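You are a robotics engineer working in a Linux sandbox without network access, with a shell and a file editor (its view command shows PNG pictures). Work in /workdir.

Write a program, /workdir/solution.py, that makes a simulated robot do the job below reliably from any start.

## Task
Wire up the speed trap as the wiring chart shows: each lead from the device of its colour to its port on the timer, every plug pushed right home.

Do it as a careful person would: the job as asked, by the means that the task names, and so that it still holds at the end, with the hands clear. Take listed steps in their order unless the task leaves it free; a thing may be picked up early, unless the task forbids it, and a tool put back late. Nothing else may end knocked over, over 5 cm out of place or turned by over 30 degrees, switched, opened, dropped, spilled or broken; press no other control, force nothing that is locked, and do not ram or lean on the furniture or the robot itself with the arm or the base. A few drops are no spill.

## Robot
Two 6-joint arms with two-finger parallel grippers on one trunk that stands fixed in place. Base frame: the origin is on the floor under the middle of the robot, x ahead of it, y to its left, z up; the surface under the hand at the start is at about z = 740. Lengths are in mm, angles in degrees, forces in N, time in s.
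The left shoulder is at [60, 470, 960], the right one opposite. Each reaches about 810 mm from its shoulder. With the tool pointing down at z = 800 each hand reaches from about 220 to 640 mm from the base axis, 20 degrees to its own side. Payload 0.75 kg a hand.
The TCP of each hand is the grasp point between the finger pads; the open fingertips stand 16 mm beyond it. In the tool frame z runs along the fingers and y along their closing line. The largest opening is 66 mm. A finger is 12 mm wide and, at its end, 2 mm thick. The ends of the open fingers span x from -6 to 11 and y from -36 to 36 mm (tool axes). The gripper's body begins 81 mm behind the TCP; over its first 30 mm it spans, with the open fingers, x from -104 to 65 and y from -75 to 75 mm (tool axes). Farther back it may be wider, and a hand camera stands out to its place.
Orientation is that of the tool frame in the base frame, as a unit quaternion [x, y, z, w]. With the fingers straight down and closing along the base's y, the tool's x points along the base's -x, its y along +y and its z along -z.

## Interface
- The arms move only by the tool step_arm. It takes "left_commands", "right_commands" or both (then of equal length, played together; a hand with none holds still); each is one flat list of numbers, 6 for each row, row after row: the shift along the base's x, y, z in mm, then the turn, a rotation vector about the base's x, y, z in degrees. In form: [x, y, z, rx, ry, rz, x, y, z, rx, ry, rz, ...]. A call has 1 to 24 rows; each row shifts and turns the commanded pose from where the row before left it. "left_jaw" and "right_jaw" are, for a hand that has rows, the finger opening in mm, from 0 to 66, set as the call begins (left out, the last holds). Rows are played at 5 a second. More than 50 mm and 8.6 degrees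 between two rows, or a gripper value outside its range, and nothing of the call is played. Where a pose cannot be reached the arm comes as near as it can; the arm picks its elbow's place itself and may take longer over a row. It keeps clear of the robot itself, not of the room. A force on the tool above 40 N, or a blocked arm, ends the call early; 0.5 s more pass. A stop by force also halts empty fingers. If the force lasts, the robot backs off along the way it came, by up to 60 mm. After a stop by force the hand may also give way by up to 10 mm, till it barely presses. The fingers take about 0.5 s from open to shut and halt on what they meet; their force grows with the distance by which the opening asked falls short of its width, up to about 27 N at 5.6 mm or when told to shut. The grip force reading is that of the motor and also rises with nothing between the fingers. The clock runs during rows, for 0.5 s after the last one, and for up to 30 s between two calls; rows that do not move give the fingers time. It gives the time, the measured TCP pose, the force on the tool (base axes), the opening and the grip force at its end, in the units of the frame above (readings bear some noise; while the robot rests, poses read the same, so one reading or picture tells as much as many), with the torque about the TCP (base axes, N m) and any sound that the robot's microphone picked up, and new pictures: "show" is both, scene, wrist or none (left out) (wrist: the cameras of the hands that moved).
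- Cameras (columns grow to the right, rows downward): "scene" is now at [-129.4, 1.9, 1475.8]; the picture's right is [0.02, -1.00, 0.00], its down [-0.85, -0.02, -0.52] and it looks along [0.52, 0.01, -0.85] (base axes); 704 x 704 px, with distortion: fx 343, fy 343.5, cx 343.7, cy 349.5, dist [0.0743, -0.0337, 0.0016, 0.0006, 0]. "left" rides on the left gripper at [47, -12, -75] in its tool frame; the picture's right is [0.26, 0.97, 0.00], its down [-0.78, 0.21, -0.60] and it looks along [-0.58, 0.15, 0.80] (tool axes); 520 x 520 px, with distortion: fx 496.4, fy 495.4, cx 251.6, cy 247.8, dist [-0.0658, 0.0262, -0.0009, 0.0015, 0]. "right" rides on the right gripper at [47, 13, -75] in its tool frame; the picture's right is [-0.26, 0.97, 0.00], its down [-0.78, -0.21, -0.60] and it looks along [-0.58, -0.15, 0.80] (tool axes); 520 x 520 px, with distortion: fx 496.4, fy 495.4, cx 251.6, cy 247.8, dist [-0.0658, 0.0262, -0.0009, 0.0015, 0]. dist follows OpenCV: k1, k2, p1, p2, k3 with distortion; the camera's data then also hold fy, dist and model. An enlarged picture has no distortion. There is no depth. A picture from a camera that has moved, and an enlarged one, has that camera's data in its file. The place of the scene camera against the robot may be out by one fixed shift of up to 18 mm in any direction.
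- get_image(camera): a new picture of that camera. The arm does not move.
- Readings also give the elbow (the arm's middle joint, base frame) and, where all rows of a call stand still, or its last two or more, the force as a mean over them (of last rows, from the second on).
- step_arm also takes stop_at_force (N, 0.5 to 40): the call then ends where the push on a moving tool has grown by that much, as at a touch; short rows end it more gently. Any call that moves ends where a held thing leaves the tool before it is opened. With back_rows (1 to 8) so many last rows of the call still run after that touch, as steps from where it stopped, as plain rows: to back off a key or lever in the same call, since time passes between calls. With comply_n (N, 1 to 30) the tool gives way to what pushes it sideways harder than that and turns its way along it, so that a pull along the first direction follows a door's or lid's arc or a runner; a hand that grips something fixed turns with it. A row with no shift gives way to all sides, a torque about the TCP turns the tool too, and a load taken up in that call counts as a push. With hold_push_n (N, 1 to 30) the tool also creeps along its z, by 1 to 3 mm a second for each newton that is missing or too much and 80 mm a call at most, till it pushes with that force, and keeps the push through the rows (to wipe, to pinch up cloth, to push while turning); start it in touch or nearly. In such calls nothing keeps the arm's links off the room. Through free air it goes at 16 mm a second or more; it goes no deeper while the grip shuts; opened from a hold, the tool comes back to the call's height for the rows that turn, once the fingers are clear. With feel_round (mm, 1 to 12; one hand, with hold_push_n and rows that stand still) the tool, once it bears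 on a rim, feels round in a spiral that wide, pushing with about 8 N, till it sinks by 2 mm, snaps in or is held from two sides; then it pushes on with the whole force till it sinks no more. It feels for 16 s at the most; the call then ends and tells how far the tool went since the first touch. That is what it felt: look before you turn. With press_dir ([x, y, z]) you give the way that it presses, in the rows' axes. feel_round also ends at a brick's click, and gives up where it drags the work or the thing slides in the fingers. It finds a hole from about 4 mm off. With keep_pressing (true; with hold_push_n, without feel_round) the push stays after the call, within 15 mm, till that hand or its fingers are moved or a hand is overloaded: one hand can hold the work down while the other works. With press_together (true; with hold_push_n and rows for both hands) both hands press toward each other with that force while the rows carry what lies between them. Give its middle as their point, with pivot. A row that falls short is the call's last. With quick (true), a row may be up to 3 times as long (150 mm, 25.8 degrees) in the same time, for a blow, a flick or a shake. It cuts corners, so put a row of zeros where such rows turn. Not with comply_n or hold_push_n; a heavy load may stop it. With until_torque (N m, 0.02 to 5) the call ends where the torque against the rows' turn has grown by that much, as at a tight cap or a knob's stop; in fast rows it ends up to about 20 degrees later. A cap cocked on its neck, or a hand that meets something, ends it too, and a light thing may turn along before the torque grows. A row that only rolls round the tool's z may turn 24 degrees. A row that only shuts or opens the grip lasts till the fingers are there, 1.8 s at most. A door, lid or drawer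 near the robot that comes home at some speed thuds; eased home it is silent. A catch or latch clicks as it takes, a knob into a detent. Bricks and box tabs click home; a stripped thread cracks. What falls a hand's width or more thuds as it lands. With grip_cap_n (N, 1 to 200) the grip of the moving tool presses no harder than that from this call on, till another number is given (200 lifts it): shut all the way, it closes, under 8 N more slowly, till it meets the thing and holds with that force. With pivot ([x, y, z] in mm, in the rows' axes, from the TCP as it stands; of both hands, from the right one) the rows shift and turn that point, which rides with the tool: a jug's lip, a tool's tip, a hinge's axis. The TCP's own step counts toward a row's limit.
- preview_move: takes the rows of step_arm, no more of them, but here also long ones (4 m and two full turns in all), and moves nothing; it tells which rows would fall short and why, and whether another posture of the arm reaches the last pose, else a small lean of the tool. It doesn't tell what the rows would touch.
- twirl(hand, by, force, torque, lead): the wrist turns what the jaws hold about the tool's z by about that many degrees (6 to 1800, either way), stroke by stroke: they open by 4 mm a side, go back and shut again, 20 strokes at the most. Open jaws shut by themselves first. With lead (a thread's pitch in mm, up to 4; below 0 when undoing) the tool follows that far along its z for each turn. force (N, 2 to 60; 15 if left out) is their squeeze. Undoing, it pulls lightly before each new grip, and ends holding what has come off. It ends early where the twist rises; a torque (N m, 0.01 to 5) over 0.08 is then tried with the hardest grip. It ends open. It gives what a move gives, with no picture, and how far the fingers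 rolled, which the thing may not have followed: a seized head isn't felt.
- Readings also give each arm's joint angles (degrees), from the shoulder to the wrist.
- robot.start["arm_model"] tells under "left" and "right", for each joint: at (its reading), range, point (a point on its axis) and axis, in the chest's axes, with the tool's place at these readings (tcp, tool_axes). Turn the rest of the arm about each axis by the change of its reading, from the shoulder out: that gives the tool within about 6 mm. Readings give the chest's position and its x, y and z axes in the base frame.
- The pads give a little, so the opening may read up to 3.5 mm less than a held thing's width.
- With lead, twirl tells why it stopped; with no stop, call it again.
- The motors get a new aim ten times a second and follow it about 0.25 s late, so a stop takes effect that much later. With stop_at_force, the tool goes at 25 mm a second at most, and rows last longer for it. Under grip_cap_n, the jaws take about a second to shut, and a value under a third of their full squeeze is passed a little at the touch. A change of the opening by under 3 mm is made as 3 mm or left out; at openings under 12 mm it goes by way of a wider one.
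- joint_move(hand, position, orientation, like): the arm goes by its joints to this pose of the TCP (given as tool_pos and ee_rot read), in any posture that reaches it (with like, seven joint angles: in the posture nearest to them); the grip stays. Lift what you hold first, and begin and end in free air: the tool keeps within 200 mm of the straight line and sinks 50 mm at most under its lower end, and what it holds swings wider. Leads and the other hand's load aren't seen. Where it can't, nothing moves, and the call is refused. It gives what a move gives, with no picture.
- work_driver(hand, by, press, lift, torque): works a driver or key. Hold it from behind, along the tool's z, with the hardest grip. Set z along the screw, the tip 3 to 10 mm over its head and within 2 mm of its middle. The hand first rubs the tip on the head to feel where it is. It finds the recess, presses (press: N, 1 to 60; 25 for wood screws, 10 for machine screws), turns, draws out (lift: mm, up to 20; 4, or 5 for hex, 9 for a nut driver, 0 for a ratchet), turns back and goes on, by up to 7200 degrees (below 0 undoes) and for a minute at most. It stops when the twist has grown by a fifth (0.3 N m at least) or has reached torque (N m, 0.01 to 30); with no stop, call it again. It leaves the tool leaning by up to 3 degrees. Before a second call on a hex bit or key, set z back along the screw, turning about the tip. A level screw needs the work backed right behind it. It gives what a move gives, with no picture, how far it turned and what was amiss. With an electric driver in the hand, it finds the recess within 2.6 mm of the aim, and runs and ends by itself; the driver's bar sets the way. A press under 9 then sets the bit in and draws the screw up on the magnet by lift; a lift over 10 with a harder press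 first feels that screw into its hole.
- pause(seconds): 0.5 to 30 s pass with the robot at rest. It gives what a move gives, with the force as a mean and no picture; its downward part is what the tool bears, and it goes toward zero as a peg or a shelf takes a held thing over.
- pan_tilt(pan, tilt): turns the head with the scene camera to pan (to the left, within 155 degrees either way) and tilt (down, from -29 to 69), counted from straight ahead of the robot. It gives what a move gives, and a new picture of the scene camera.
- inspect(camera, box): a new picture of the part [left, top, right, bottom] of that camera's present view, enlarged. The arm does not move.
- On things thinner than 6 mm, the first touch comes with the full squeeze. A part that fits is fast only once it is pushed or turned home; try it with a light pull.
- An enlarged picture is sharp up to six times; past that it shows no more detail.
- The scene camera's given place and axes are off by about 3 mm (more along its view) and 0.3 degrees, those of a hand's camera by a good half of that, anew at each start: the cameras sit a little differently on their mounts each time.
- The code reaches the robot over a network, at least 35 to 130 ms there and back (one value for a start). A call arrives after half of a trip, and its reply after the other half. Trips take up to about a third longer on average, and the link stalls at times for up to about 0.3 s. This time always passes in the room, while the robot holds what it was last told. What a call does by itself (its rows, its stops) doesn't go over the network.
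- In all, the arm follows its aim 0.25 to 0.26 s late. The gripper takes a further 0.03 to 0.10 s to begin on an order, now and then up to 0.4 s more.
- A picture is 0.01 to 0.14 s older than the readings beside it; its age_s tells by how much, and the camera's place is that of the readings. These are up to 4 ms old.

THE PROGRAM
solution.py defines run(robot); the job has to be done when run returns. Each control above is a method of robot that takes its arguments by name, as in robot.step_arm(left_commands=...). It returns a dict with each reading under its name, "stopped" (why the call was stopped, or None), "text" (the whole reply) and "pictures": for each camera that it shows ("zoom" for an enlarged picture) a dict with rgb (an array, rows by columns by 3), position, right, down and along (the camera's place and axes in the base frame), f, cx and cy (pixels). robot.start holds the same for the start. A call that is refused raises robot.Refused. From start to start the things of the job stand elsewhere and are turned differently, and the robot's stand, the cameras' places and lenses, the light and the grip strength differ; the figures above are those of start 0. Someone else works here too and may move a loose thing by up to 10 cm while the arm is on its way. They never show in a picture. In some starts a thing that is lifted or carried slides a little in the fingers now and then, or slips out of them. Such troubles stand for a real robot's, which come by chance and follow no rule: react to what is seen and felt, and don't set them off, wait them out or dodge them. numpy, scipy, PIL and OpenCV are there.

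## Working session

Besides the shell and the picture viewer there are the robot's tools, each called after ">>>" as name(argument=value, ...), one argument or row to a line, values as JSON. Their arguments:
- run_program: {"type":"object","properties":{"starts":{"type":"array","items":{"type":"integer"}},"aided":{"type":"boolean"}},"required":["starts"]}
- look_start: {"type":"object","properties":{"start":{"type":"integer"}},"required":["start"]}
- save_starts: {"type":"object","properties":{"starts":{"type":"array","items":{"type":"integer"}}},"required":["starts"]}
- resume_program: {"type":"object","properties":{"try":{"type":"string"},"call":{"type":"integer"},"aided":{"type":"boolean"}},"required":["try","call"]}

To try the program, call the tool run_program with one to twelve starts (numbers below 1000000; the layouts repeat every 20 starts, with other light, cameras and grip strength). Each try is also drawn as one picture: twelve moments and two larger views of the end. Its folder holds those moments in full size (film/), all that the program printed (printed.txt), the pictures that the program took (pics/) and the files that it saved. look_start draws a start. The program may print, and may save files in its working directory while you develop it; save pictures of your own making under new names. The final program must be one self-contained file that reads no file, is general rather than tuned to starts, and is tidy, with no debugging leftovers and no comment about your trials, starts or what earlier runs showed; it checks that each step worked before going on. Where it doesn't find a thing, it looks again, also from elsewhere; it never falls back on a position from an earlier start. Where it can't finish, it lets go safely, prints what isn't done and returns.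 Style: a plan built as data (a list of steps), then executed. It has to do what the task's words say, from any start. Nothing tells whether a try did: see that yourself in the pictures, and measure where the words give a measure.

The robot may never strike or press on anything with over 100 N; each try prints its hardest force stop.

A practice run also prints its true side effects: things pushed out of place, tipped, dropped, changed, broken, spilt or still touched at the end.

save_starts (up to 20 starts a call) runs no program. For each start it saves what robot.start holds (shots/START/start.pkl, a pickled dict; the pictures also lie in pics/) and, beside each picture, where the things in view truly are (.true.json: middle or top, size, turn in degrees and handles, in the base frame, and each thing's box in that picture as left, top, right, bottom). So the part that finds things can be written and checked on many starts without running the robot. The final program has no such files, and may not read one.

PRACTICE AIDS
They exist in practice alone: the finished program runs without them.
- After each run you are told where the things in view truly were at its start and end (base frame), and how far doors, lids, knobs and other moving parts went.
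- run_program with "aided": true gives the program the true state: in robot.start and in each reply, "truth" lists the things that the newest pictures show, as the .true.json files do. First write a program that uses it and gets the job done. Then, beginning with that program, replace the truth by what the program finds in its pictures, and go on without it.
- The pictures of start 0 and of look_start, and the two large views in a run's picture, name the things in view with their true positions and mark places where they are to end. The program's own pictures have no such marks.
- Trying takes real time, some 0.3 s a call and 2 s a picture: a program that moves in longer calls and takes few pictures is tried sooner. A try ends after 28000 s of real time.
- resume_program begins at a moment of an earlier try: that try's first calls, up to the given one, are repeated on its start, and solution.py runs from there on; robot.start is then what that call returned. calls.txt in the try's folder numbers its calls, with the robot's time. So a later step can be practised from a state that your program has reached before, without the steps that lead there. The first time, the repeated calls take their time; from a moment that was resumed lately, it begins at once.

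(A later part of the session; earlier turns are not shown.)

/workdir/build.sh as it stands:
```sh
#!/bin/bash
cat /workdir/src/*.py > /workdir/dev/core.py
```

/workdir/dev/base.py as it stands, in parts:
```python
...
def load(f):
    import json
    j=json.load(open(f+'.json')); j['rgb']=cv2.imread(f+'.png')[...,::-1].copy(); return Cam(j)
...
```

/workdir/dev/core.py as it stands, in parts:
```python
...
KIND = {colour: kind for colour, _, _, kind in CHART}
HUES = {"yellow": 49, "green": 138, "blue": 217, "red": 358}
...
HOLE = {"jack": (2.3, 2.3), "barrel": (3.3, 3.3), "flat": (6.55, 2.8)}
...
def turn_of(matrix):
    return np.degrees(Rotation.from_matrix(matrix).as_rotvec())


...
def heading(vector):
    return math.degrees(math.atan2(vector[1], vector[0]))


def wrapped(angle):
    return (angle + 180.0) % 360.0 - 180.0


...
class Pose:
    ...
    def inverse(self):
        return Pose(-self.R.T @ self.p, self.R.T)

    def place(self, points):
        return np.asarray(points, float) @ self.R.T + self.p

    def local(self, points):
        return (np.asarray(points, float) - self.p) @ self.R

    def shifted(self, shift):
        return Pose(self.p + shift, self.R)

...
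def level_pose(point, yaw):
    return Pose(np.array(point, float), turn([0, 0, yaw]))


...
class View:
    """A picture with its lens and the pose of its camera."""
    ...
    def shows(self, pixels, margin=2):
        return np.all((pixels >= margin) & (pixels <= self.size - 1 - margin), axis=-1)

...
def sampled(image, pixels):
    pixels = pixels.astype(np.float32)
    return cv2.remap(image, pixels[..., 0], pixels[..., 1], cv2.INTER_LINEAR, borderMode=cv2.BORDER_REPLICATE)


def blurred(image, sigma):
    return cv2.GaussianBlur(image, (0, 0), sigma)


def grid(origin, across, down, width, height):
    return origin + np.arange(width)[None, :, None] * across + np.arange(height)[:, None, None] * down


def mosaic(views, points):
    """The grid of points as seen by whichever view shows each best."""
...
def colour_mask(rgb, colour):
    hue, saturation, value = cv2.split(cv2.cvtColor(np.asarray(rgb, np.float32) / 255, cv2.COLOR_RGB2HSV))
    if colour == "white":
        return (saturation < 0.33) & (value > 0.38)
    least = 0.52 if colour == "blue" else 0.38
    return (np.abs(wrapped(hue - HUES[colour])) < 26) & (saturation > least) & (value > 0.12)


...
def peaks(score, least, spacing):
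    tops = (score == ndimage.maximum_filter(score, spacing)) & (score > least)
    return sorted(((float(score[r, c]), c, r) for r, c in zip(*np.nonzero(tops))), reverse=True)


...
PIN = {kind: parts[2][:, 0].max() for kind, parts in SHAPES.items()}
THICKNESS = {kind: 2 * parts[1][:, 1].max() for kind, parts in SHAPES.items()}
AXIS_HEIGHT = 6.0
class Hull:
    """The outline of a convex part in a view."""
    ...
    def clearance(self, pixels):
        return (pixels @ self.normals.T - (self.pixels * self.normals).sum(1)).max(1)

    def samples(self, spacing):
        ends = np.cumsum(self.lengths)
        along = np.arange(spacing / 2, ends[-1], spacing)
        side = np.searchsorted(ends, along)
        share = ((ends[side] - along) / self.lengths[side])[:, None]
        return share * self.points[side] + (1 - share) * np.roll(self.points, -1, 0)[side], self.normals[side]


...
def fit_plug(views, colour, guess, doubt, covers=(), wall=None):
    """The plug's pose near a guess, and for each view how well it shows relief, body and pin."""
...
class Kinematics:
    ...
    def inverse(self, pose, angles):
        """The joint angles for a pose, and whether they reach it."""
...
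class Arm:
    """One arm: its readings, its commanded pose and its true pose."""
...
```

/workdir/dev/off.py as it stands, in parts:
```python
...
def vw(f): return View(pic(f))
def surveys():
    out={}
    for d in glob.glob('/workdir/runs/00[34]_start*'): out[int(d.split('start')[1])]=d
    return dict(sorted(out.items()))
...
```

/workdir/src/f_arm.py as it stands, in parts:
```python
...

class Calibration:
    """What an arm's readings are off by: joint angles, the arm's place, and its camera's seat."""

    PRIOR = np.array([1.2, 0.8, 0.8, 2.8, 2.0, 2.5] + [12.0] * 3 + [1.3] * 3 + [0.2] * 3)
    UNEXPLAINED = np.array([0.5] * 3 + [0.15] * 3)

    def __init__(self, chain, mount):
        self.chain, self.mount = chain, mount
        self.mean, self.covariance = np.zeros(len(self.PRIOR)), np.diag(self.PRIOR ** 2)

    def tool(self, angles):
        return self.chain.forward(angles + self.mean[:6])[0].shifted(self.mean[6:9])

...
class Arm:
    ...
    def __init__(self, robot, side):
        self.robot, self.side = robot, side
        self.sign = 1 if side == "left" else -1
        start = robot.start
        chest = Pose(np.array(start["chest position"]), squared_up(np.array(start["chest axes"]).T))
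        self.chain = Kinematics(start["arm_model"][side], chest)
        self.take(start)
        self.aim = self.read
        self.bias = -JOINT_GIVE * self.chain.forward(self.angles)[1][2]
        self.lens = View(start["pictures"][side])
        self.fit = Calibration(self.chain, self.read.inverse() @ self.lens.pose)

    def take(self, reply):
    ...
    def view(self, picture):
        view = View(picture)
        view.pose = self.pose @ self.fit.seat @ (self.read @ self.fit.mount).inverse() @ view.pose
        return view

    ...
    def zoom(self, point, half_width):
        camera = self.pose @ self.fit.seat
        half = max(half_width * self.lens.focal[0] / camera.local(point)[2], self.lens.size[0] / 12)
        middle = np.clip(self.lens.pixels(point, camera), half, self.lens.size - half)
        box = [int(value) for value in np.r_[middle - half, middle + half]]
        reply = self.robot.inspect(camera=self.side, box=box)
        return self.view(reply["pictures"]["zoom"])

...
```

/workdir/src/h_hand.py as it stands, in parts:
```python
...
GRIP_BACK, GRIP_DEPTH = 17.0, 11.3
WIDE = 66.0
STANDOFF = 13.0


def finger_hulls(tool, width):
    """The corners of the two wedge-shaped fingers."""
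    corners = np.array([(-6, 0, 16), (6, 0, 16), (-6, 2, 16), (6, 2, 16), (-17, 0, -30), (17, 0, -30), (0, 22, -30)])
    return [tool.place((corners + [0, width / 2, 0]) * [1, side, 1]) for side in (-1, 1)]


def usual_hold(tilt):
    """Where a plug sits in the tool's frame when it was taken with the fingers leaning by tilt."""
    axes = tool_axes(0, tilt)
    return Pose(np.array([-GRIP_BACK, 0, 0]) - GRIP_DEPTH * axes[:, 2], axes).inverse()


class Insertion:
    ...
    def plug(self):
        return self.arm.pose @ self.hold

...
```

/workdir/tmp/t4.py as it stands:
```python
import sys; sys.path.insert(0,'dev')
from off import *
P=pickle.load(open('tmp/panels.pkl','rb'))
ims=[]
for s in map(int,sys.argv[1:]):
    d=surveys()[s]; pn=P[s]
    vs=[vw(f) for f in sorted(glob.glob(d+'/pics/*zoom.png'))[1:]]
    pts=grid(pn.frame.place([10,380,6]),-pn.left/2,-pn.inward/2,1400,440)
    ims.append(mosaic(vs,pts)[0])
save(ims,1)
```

View /workdir/tmp/a.png

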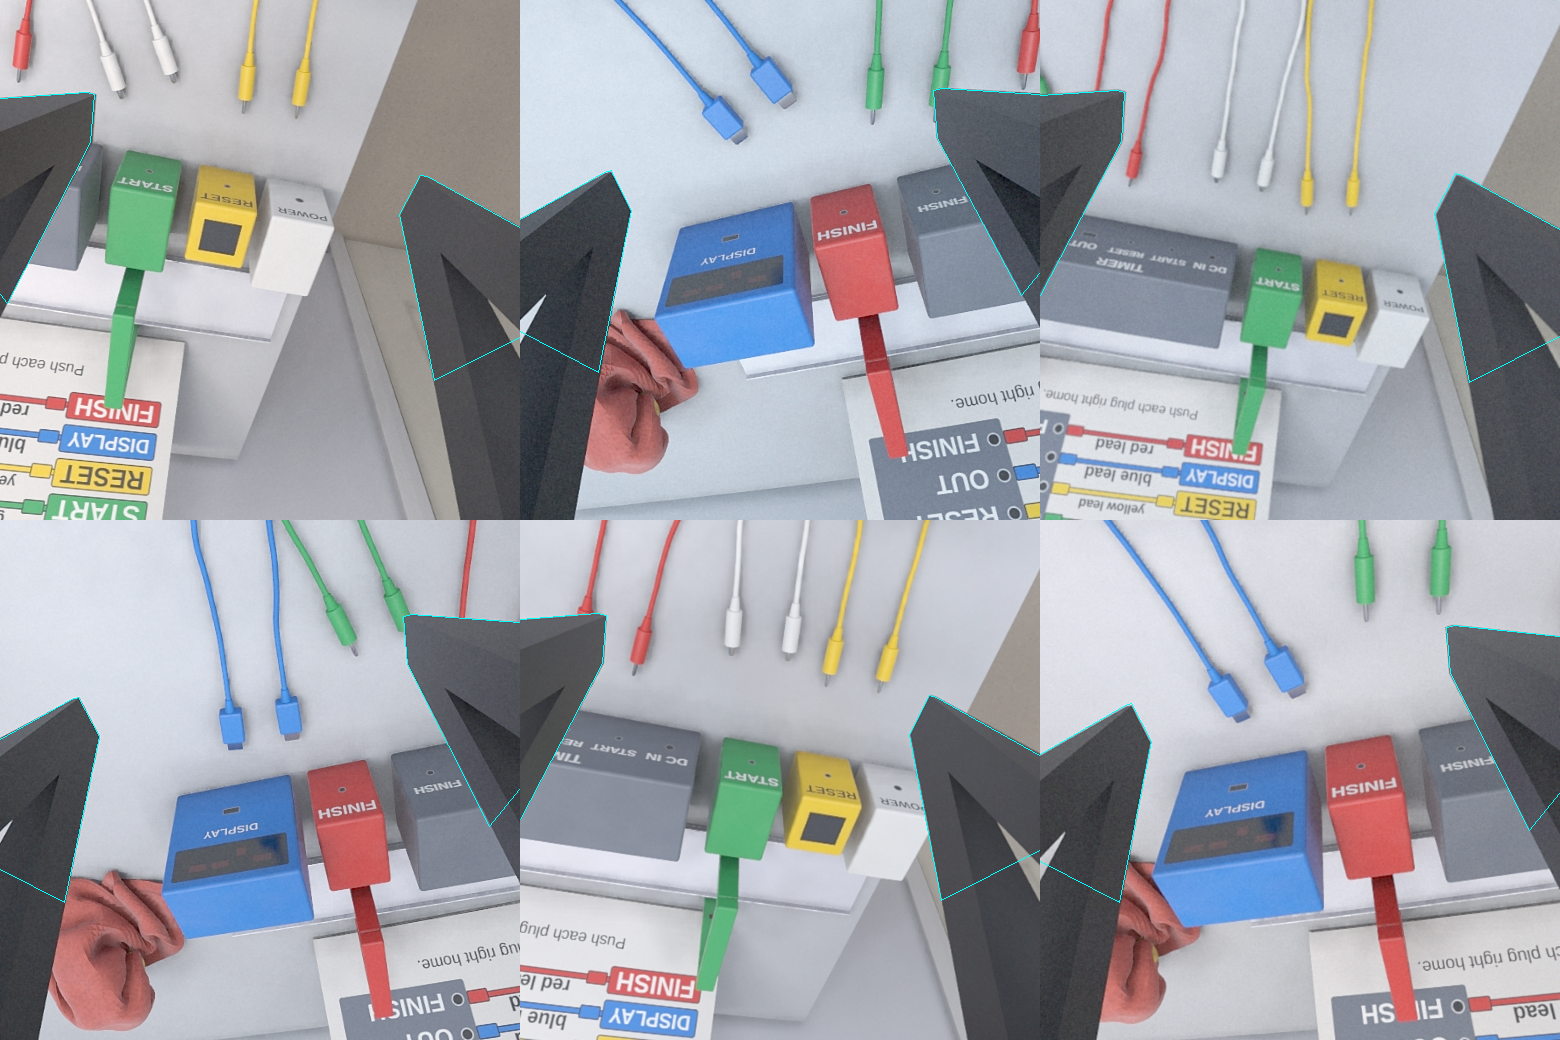

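```bash
cd /workdir && python3 - <<'E'
import sys; sys.path.insert(0,'dev')
from off import *
log,ctl,st=pickle.load(open('runs/010_start0/log.pkl','rb'))
for side,tag,read,q,p in log[::3]:
    m=read.inverse()@View(p).pose; print(side,m.p,turn_of(m.R))
for sd in ('left','right'):
    class Rb: start=st
    m=Arm(Rb,sd).fit.mount; print(m.p,turn_of(m.R))
E
python3 tmp/t4.py 4 10 16 2
```

```text
left [ 47.74 -11.73 -76.38] [-31.11 -24.1   72.35]
left [ 48.06 -12.24 -76.81] [-31.18 -23.99  72.6 ]
left [ 48.07 -11.74 -76.57] [-31.21 -23.85  72.35]
left [ 47.82 -11.91 -76.49] [-31.2  -23.94  72.44]
left [ 47.71 -11.28 -76.63] [-31.19 -24.04  72.37]
left [ 47.82 -12.32 -76.82] [-31.25 -23.91  72.43]
left [ 48.08 -12.23 -76.81] [-31.12 -24.01  72.39]
left [ 48.16 -11.73 -76.5 ] [-31.21 -23.95  72.4 ]
left [ 47.01 -13.52 -77.06] [-31.2 -24.   72.5]
right [ 47.2   14.21 -75.35] [-25.78 -33.32 100.77]
right [ 47.96  13.84 -75.16] [-25.66 -33.29 100.83]
right [ 48.62  13.29 -75.69] [-25.8  -33.28 100.79]
right [ 47.6   13.99 -75.44] [-25.72 -33.4  100.85]
right [ 47.74  13.99 -75.77] [-25.68 -33.27 100.74]
right [ 46.35  13.39 -74.54] [-25.8  -33.3  100.62]
[ 48.24 -11.53 -76.14] [-31.18 -23.98  72.37]
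[ 47.65  13.98 -75.49] [-25.62 -33.35 100.8 ]
```

View /workdir/tmp/a.png

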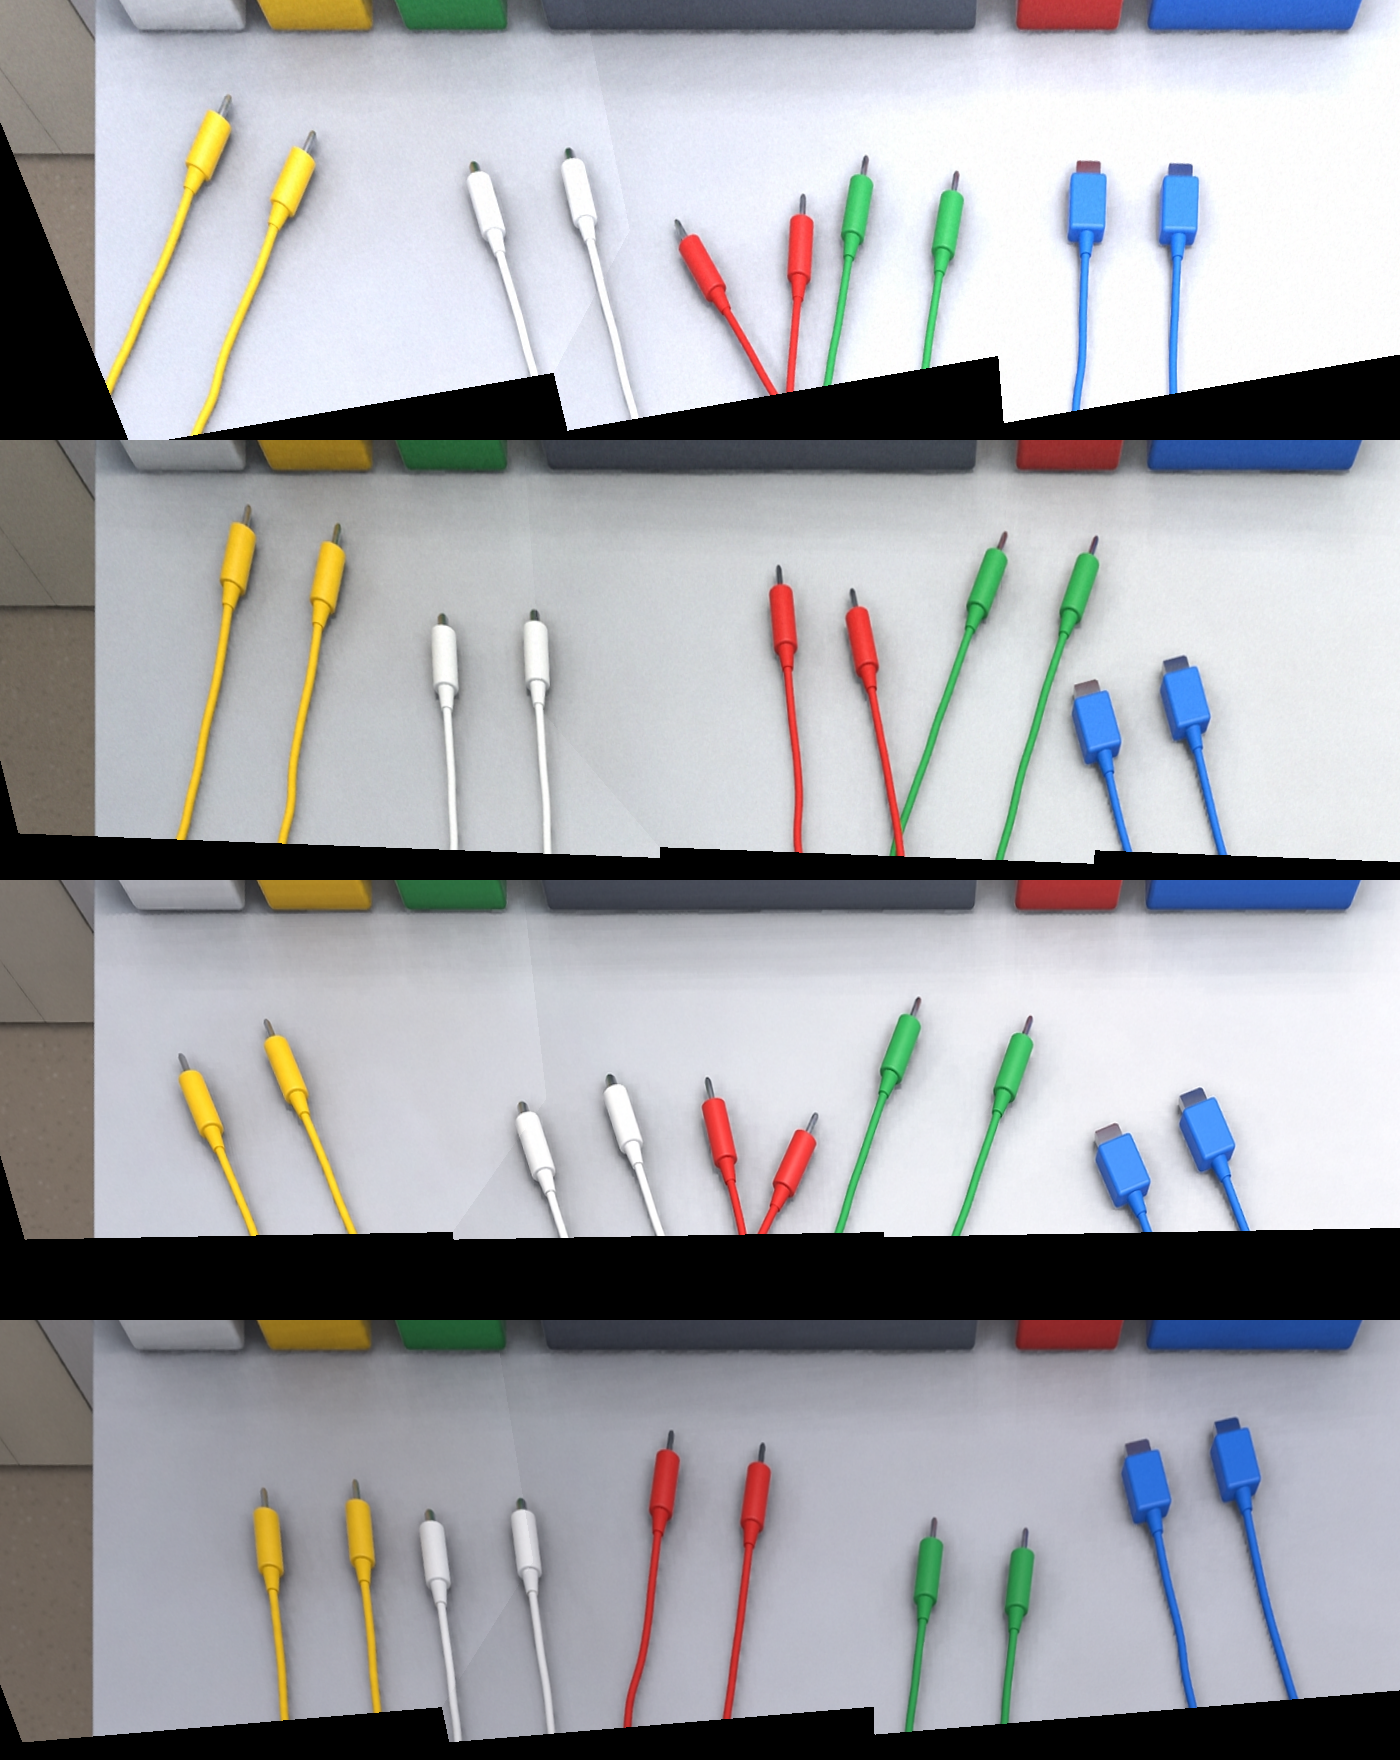

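```bash
cd /workdir && python3 - <<'E'
s=open('src/f_arm.py').read()
s=s.replace("        view.pose = self.pose @ self.fit.seat @ (self.read @ self.fit.mount).inverse() @ view.pose\n","        view.pose = self.pose @ self.fit.seat\n")
s=s.replace('''class Calibration:
''','''FINGER = np.array([(9.2, 0, 15.4), (9.2, 1.6, 15.4), (-0.9, 0, 15.4), (-0.9, 1.6, 15.4),
                   (-18.5, 4.3, -40), (-8, 30, -40), (18.7, 31, -40), (18.7, 0, -40)])
FINGERTIP = np.array([4.1, 0.0, 15.4])
WIDE = 66.0


def finger_hulls(tool, width):
    """The corners of the two wedge-shaped fingers."""
    return [tool.place((FINGER + [0, width / 2, 0]) * [1, side, 1]) for side in (-1, 1)]


def finger_shift(view, tool, width):
    """By how much the dark fingers appear shifted in their own camera's view, and how clearly."""
    points, normals = (np.concatenate(part) for part in
                       zip(*(Hull(view, corners).samples(4) for corners in finger_hulls(tool, width))))
    near = (tool.local(points)[:, 2] > -12) & view.shows(view.pixels(points), 12)
    points, normals = points[near], normals[near]
    grey = np.log(blurred(view.rgb.max(-1), 1.0) + 15)
    shift, cube = np.zeros(3), np.mgrid[-4:5, -4:5, -4:5].reshape(3, -1).T
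    for step, span in ((1.4, 4), (0.45, 2), (0.15, 1.5)):
        pixels = view.pixels(points + (shift + step * cube)[:, None])
        scores = np.clip(sampled(grey, pixels + span * normals) - sampled(grey, pixels - span * normals), -0.3, 0.8).mean(1)
        shift = shift + step * cube[np.argmax(scores)]
    return shift, scores.max()


class Calibration:
''')
s=s.replace("[12.0] * 3 + [1.3] * 3","[12.0] * 3 + [0.5] * 3")
s=s.replace('''        self.fit = Calibration(self.chain, self.read.inverse() @ self.lens.pose)
''','''        shift, clearness = finger_shift(self.lens, self.read, self.width)
        self.fit = Calibration(self.chain, self.read.inverse() @ self.lens.pose.shifted(-shift * (clearness > 0.3)))
''')
open('src/f_arm.py','w').write(s)
s=open('src/h_hand.py').read()
a=s.index('def finger_hulls'); b=s.index('def usual_hold')
s=s[:a]+s[b:]
s=s.replace("WIDE = 66.0\n","")
open('src/h_hand.py','w').write(s)
E
cat > src/g_table.py <<'E'
# ---------------------------------------------------------------- what lies on the table

BODY_MIDDLE = 14.0


def plug_kernels(kind, yaw):
    """Weights round a lying plug's middle: for the colour of its body and cord, and for its dark pin."""
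    down, right = np.mgrid[-32:33, -32:33]
    cos, sin = math.cos(math.radians(yaw)), math.sin(math.radians(yaw))
    u, v = -down * cos - right * sin, np.abs(down * sin - right * cos)
    half, pin = THICKNESS[kind] / 2, HOLE[kind][0]

    def box(u0, u1, v0, v1):
        inside = ((u >= u0) & (u <= u1) & (v >= v0) & (v <= v1)).astype(np.float32)
        return inside / inside.sum()

    body = box(-13, 13, 0, half - 1) - 0.6 * box(-13, 13, half + 2.5, half + 5.5)
    body += 0.3 * box(-28, -17, 0, 2) - 0.3 * box(19, 27, 0, half) - 0.2 * box(-27, -20, 6, 9)
    return body, box(17, 23, 0, pin - 1) - box(19, 28, pin + 2, pin + 5)


@dataclass
class Plug:
    colour: str
    pose: Pose
    support: float


class TableMap:
    """The table from above at one pixel a mm, as some views show it."""

    def __init__(self, views, panel, near, far, covers=()):
        """near and far are opposite corners of the part that is mapped, in the panel's frame."""
        self.views, self.panel, self.covers = views, panel, covers
        self.corner = np.array([min(far[0], -4), far[1], AXIS_HEIGHT])
        height, width = (int(value) for value in self.corner[:2] - near)
        self.points = grid(panel.frame.place(self.corner), -panel.left, -panel.inward, width, max(height, 1))
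        self.rgb, self.shown = mosaic(views, self.points)
        for corners in covers:
            pixels = views[0].pixels(self.points).reshape(-1, 2)
            self.shown &= Hull(views[0], corners).clearance(pixels).reshape(self.shown.shape) > 6
        self.masks = {colour: colour_mask(self.rgb, colour) & self.shown for colour in HUES}
        bare = self.shown & colour_mask(self.rgb, "white")
        nearest = ndimage.distance_transform_edt(~bare, return_distances=False, return_indices=True)
        filled = np.clip(blurred(self.rgb, 0.7)[tuple(nearest)], 0, 255)
        ground = cv2.medianBlur(filled.astype(np.uint8), 45) + 1.0
        self.dark = (self.shown & (self.rgb.mean(-1) < 0.72 * ground.mean(-1))).astype(np.float32)
        self.masks["white"] = bare * np.clip(((filled / ground).mean(-1) - 1.015) / 0.03, 0, 1)

    def index(self, points):
        return (self.corner[:2] - self.panel.frame.local(points)[..., :2])[..., ::-1]

    def candidates(self, colour):
        kind, mask = KIND[colour], self.masks[colour].astype(np.float32)
        yaws, scores = np.arange(0, 360, 10), []
        for yaw in yaws:
            body, pin = plug_kernels(kind, yaw)
            scores.append(cv2.filter2D(mask, -1, body, borderType=cv2.BORDER_CONSTANT))
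            if colour == "white":
                scores[-1] = 0.7 * scores[-1] + 0.6 * cv2.filter2D(self.dark, -1, pin, borderType=cv2.BORDER_CONSTANT)
        scores = np.array(scores)
        for score, column, row in peaks(scores.max(0), 0.55, 13)[:6]:
            middle = level_pose(self.points[row, column], self.panel.yaw + yaws[np.argmax(scores[:, row, column])])
            yield score, middle.shifted(BODY_MIDDLE * middle.R[:, 0])

    def plugs(self, colour):
        """The plugs of this colour that lie on the table, the clearest first."""
        found = []
        for score, guess in self.candidates(colour):
            view = min(self.views, key=lambda view: np.abs(view.pixels(guess.p) / view.size - 0.5).max())
            pose, support = fit_plug([view], colour, guess, (2, 1.5, 0.7, 1, 1, 4), self.covers)
            found.append(Plug(colour, pose, support[0] @ [0.2, 0.5, 0.3]))
            found[-1].dbg = (score, support[0])
        return sorted(found, key=lambda plug: -plug.support)


E
./build.sh; cat > tmp/t14.py <<'E'
import sys; sys.path.insert(0,'dev')
from off import *
P=pickle.load(open('tmp/panels.pkl','rb'))
for s,d in surveys().items():
    pn=P[s]; t0=time.time()
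    vs=[vw(f) for f in sorted(glob.glob(d+'/pics/*zoom.png'))[1:]]
    m=TableMap(vs,pn,(-230,-330),(0,335)); T=json.load(open(d+'/truth.json'))
    out=[]; offs=[]
    F={c:m.plugs(c) for c in KIND}
    def tr(c): return [level_pose(t['centre'],t['yaw']+90)@Pose(np.array([19-PIN[KIND[c]]/2,0,0]),np.eye(3)) for t in T if t['name']==c+' plug']
    off=np.median([min((p.pose.p-t.p for t in tr(c)),key=np.linalg.norm) for c in KIND for p in F[c][:2]],0)
    for c in KIND:
        o=c[0]+':'
        for p in F[c]:
            ok=any(np.linalg.norm((p.pose.p-t.p-off)[:2])<4 and abs(wrapped(heading(p.pose.R[:,0])-heading(t.R[:,0])))<5 for t in tr(c))
            o+=' %s%.2f/%.2f'%('' if ok else 'X',p.dbg[0],p.support)
        out.append(o)
    print(s,' | '.join(out),'%.1fs'%(time.time()-t0))
E
python3 tmp/t14.py
```

```text
0 w: 1.30/0.81 X1.10/0.30 X0.86/0.17 X0.90/0.17 X0.87/0.16 X0.90/0.12 | g: 1.29/0.75 1.29/0.75 X0.63/0.28 X0.66/0.24 X0.66/0.23 X0.66/0.21 | y: 1.30/0.80 1.30/0.80 1.30/0.80 1.30/0.80 1.30/0.75 1.30/0.75 | b: 1.30/0.75 1.30/0.75 1.27/0.74 X0.57/0.06 X0.57/0.06 X0.57/0.05 | r: 1.30/0.68 1.29/0.45 X0.60/0.32 X0.68/0.23 X0.68/0.22 X0.65/0.20 2.0s
1 w: 1.29/0.79 1.26/0.75 X1.19/0.20 X1.10/0.17 X1.00/0.16 X1.00/0.11 | g: 1.29/0.69 1.29/0.66 X0.69/0.28 X0.65/0.26 X0.69/0.26 X0.67/0.18 | y: 1.30/0.77 1.30/0.77 X0.70/0.29 X0.69/0.28 X0.69/0.28 X0.66/0.25 | b: 1.27/0.73 1.28/0.71 | r: 1.30/0.65 1.30/0.64 1.30/0.64 X0.69/0.25 X0.65/0.22 X0.65/0.20 1.7s
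2 w: 1.23/0.79 1.26/0.79 X1.14/0.22 X1.04/0.14 X0.94/0.12 X0.97/0.10 | g: 1.28/0.70 1.30/0.44 X0.67/0.22 X0.67/0.21 X0.67/0.21 | y: 1.30/0.80 1.30/0.80 1.30/0.79 1.30/0.77 1.30/0.77 X0.74/0.21 | b: 1.28/0.75 1.30/0.74 X0.56/0.07 | r: 1.30/0.70 1.30/0.70 1.30/0.68 1.30/0.68 1.30/0.67 X0.71/0.26 1.6s
3 w: 1.13/0.87 1.19/0.86 X1.01/0.24 X1.10/0.20 X1.00/0.16 X1.01/0.10 | g: 1.29/0.75 1.29/0.75 1.28/0.70 X0.70/0.34 X0.70/0.34 X0.71/0.23 | y: 1.28/0.80 1.29/0.75 X0.66/0.24 X0.69/0.20 X0.74/0.17 X0.71/0.14 | b: 1.25/0.71 1.30/0.70 X0.55/0.06 X0.57/0.04 X0.57/0.04 | r: 1.27/0.49 1.26/0.46 X0.71/0.25 X0.71/0.24 X0.71/0.24 X0.71/0.24 1.5s
4 w: 1.24/0.79 1.20/0.71 X1.11/0.29 X0.97/0.26 X1.14/0.25 X1.09/0.22 | g: 1.30/0.77 1.30/0.77 1.30/0.77 1.30/0.75 1.30/0.74 1.30/0.74 | y: 1.30/0.78 1.30/0.78 1.30/0.78 1.30/0.78 1.30/0.77 1.30/0.77 | b: 1.29/0.68 1.27/0.66 | r: X1.28/0.78 X1.30/0.73 X1.30/0.72 X0.67/0.24 X0.68/0.22 1.8s
5 w: 1.36/0.86 1.34/0.82 X1.10/0.16 X1.17/0.13 X1.06/0.11 X1.05/0.07 | g: 1.30/0.80 1.30/0.79 1.30/0.79 X0.67/0.27 X0.68/0.26 X0.64/0.25 | y: 1.30/0.84 1.30/0.84 1.30/0.83 1.30/0.83 1.30/0.83 1.30/0.83 | b: 1.28/0.79 1.24/0.78 X0.58/0.05 X0.59/0.05 | r: 1.30/0.79 1.30/0.79 1.30/0.79 1.30/0.79 1.30/0.79 1.30/0.58 1.9s
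6 w: 1.17/0.79 1.25/0.77 X1.13/0.15 X1.07/0.09 X1.08/0.07 X1.05/0.07 | g: 1.28/0.46 1.28/0.41 X0.65/0.27 X0.64/0.21 X0.64/0.21 X0.64/0.20 | y: 1.29/0.75 1.28/0.74 X0.76/0.21 X0.71/0.18 X0.79/0.12 X0.79/0.07 | b: 1.28/0.70 1.28/0.68 X0.56/0.06 X0.56/0.05 | r: 1.30/0.66 1.30/0.66 1.30/0.66 1.30/0.65 1.30/0.65 1.30/0.65 1.9s
7 w: 1.22/0.87 1.21/0.85 X1.12/0.29 X1.14/0.22 X1.09/0.19 X1.11/0.12 | g: 1.29/0.54 X1.19/0.54 1.30/0.48 | y: 1.28/0.85 1.28/0.81 X0.71/0.18 X0.70/0.15 X0.70/0.15 X0.70/0.13 | b: 1.30/0.79 1.30/0.78 1.30/0.78 1.30/0.78 1.30/0.78 1.27/0.77 | r: X1.28/0.76 X1.29/0.48 X0.62/0.35 X0.85/0.31 X0.66/0.21 X0.66/0.14 1.9s
8 w: 1.29/0.80 1.16/0.72 X0.98/0.34 X0.96/0.30 X0.97/0.15 X0.88/0.12 | g: 1.30/0.70 1.30/0.70 1.30/0.70 1.30/0.69 1.30/0.69 1.30/0.69 | y: 1.29/0.79 1.29/0.78 X0.72/0.22 X0.72/0.21 X0.72/0.21 X0.73/0.15 | b: 1.25/0.78 1.30/0.77 X0.57/0.08 X0.58/0.07 | r: 1.30/0.69 1.30/0.69 1.30/0.69 1.30/0.69 1.30/0.69 1.30/0.69 1.9s
9 w: 1.32/0.87 1.33/0.87 X1.01/0.15 X0.96/0.11 X1.03/0.06 X1.02/0.06 | g: 1.30/0.75 1.30/0.74 1.30/0.74 1.30/0.74 X0.69/0.19 X0.69/0.15 | y: 1.30/0.84 1.30/0.84 1.30/0.83 1.30/0.83 1.30/0.83 X0.79/0.18 | b: 1.25/0.71 1.26/0.71 X0.57/0.11 | r: 1.27/0.76 1.27/0.74 X0.68/0.19 X0.68/0.19 X0.68/0.18 X0.70/0.14 1.7s
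10 w: 1.18/0.76 1.17/0.70 X1.12/0.24 X1.13/0.24 X0.96/0.18 X0.98/0.13 | g: 1.30/0.76 1.30/0.76 1.30/0.76 1.30/0.76 1.29/0.73 1.30/0.48 | y: 1.30/0.76 1.30/0.76 1.30/0.76 1.30/0.75 1.30/0.75 1.30/0.75 | b: 1.30/0.70 1.29/0.70 X0.55/0.07 | r: 1.26/0.69 1.30/0.62 1.30/0.62 1.30/0.62 1.30/0.62 1.30/0.41 2.0s
12 w: 1.22/0.82 1.21/0.80 X1.04/0.25 X1.06/0.18 X1.02/0.14 X1.07/0.10 | g: 1.30/0.72 1.30/0.72 1.30/0.71 1.30/0.71 1.30/0.71 1.30/0.71 | y: 1.30/0.82 1.29/0.81 X0.74/0.31 X0.84/0.26 X0.81/0.21 X0.74/0.20 | b: 1.29/0.80 1.27/0.77 X0.57/0.07 X0.55/0.06 | r: 1.30/0.78 1.30/0.78 1.30/0.78 1.30/0.78 1.30/0.73 1.30/0.54 1.9s
13 w: 1.25/0.75 1.21/0.73 X1.11/0.18 X1.03/0.08 X1.03/0.08 X0.98/0.08 | g: 1.30/0.76 1.30/0.76 1.30/0.76 1.30/0.76 1.30/0.76 1.30/0.76 | y: 1.29/0.79 1.29/0.77 X0.84/0.26 X0.84/0.25 X0.79/0.23 X0.84/0.23 | b: 1.28/0.81 1.27/0.78 | r: 1.26/0.69 1.25/0.44 X0.62/0.31 X0.68/0.23 X0.63/0.19 X0.69/0.14 2.0s
14 w: 1.35/0.84 1.32/0.82 X1.00/0.34 X1.05/0.24 X1.08/0.20 X1.01/0.04 | g: 1.30/0.77 1.30/0.76 1.30/0.76 1.30/0.76 1.30/0.76 1.30/0.48 | y: 1.30/0.72 1.30/0.71 1.30/0.71 1.30/0.71 1.30/0.71 1.18/0.45 | b: 1.26/0.79 1.25/0.77 X0.59/0.14 X0.59/0.06 X0.59/0.06 | r: 1.26/0.77 1.26/0.52 X0.67/0.35 X0.61/0.31 X0.67/0.26 X0.64/0.24 2.0s
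16 w: 1.38/0.82 1.32/0.81 X1.25/0.22 X1.11/0.18 X1.14/0.15 X1.05/0.14 | g: 1.30/0.79 1.30/0.78 1.30/0.78 1.30/0.76 1.30/0.76 1.30/0.52 | y: 1.30/0.83 1.30/0.83 1.30/0.83 1.30/0.79 1.30/0.79 1.30/0.79 | b: 1.30/0.81 1.30/0.78 | r: X1.30/0.78 X1.30/0.58 1.9s
17 w: 1.22/0.84 1.32/0.81 X1.07/0.13 X1.23/0.12 X1.22/0.12 X1.08/0.09 | g: 1.30/0.80 1.30/0.76 1.30/0.75 1.30/0.75 1.30/0.75 X0.71/0.28 | y: 1.30/0.85 1.30/0.85 1.30/0.84 1.30/0.84 1.28/0.81 X0.72/0.21 | b: 1.29/0.79 1.27/0.78 X0.58/0.09 X0.58/0.09 X0.58/0.09 X0.58/0.09 | r: 1.30/0.73 1.30/0.69 1.30/0.69 1.30/0.69 1.30/0.68 1.30/0.45 2.1s
18 w: 1.12/0.80 1.15/0.78 X1.10/0.31 X1.11/0.17 X1.13/0.14 X1.09/0.13 | g: 1.30/0.72 1.30/0.72 1.30/0.71 1.30/0.71 1.30/0.41 X0.68/0.31 | y: 1.29/0.78 1.29/0.78 X0.67/0.25 X0.67/0.24 X0.78/0.23 X0.78/0.22 | b: 1.24/0.65 1.23/0.65 X0.55/0.20 | r: 1.30/0.65 1.29/0.59 1.29/0.40 X0.71/0.27 X0.69/0.26 X0.69/0.19 1.9s
19 w: 1.36/0.74 1.15/0.71 X1.09/0.19 X1.12/0.18 X1.01/0.16 X1.05/0.11 | g: 1.25/0.67 1.25/0.44 X0.60/0.29 X0.60/0.27 X0.68/0.21 X0.66/0.12 | y: 1.30/0.76 1.30/0.76 1.30/0.76 1.30/0.76 1.30/0.75 1.30/0.74 | b: 1.28/0.73 1.26/0.73 X0.56/0.06 X0.56/0.05 | r: 1.30/0.68 1.27/0.66 X0.62/0.27 X0.70/0.26 X0.69/0.18 2.0s
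```

```bash
cd /workdir; ls src dev tmp runs; wc -l src/*; cat build.sh
```

```text
dev:
__pycache__
base.py
core.py
dbg.py
off.py

runs:
002_start0
003_start0
003_start1
003_start2
003_start3
003_start4
003_start5
003_start6
003_start7
003_start8
003_start9
004_start10
004_start12
004_start13
004_start14
004_start16
004_start17
004_start18
004_start19
005_start0
006_start0
007_start0
008_start0
009_start0
009_start3
010_start0
010_start4
011_start0
012_start0
013_start0
013_start23
014_start0
015_start0
016_start1
016_start2
017_start1
017_start2
017_start34
018_start0
018_start1
019_start0
020_start0
020_start1
020_start2
021_start0
022_start0
022_start1
023_start0
023_start1

src:
a_head.py
b_view.py
c_panel.py
d_locate.py
e_plug.py
f_arm.py
g_table.py
h_hand.py
i_job.py

tmp:
a.png
cat.py
close.pkl
g.py
id.py
l.py
last.sh
m0.png
m12.png
m18.png
m6.png
mont.py
panels.pkl
reach.py
rect.py
t1.py
t10.py
t11.py
t12.py
t13.py
t14.py
t2.py
t3.py
t4.py
t5.py
t6.py
t7.py
t8.py
t9.py
trk.py
  100 src/a_head.py
   96 src/b_view.py
  168 src/c_panel.py
   79 src/d_locate.py
  130 src/e_plug.py
  222 src/f_arm.py
   76 src/g_table.py
   70 src/h_hand.py
   74 src/i_job.py
 1015 total
#!/bin/bash
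cat /workdir/src/*.py > /workdir/dev/core.py
```

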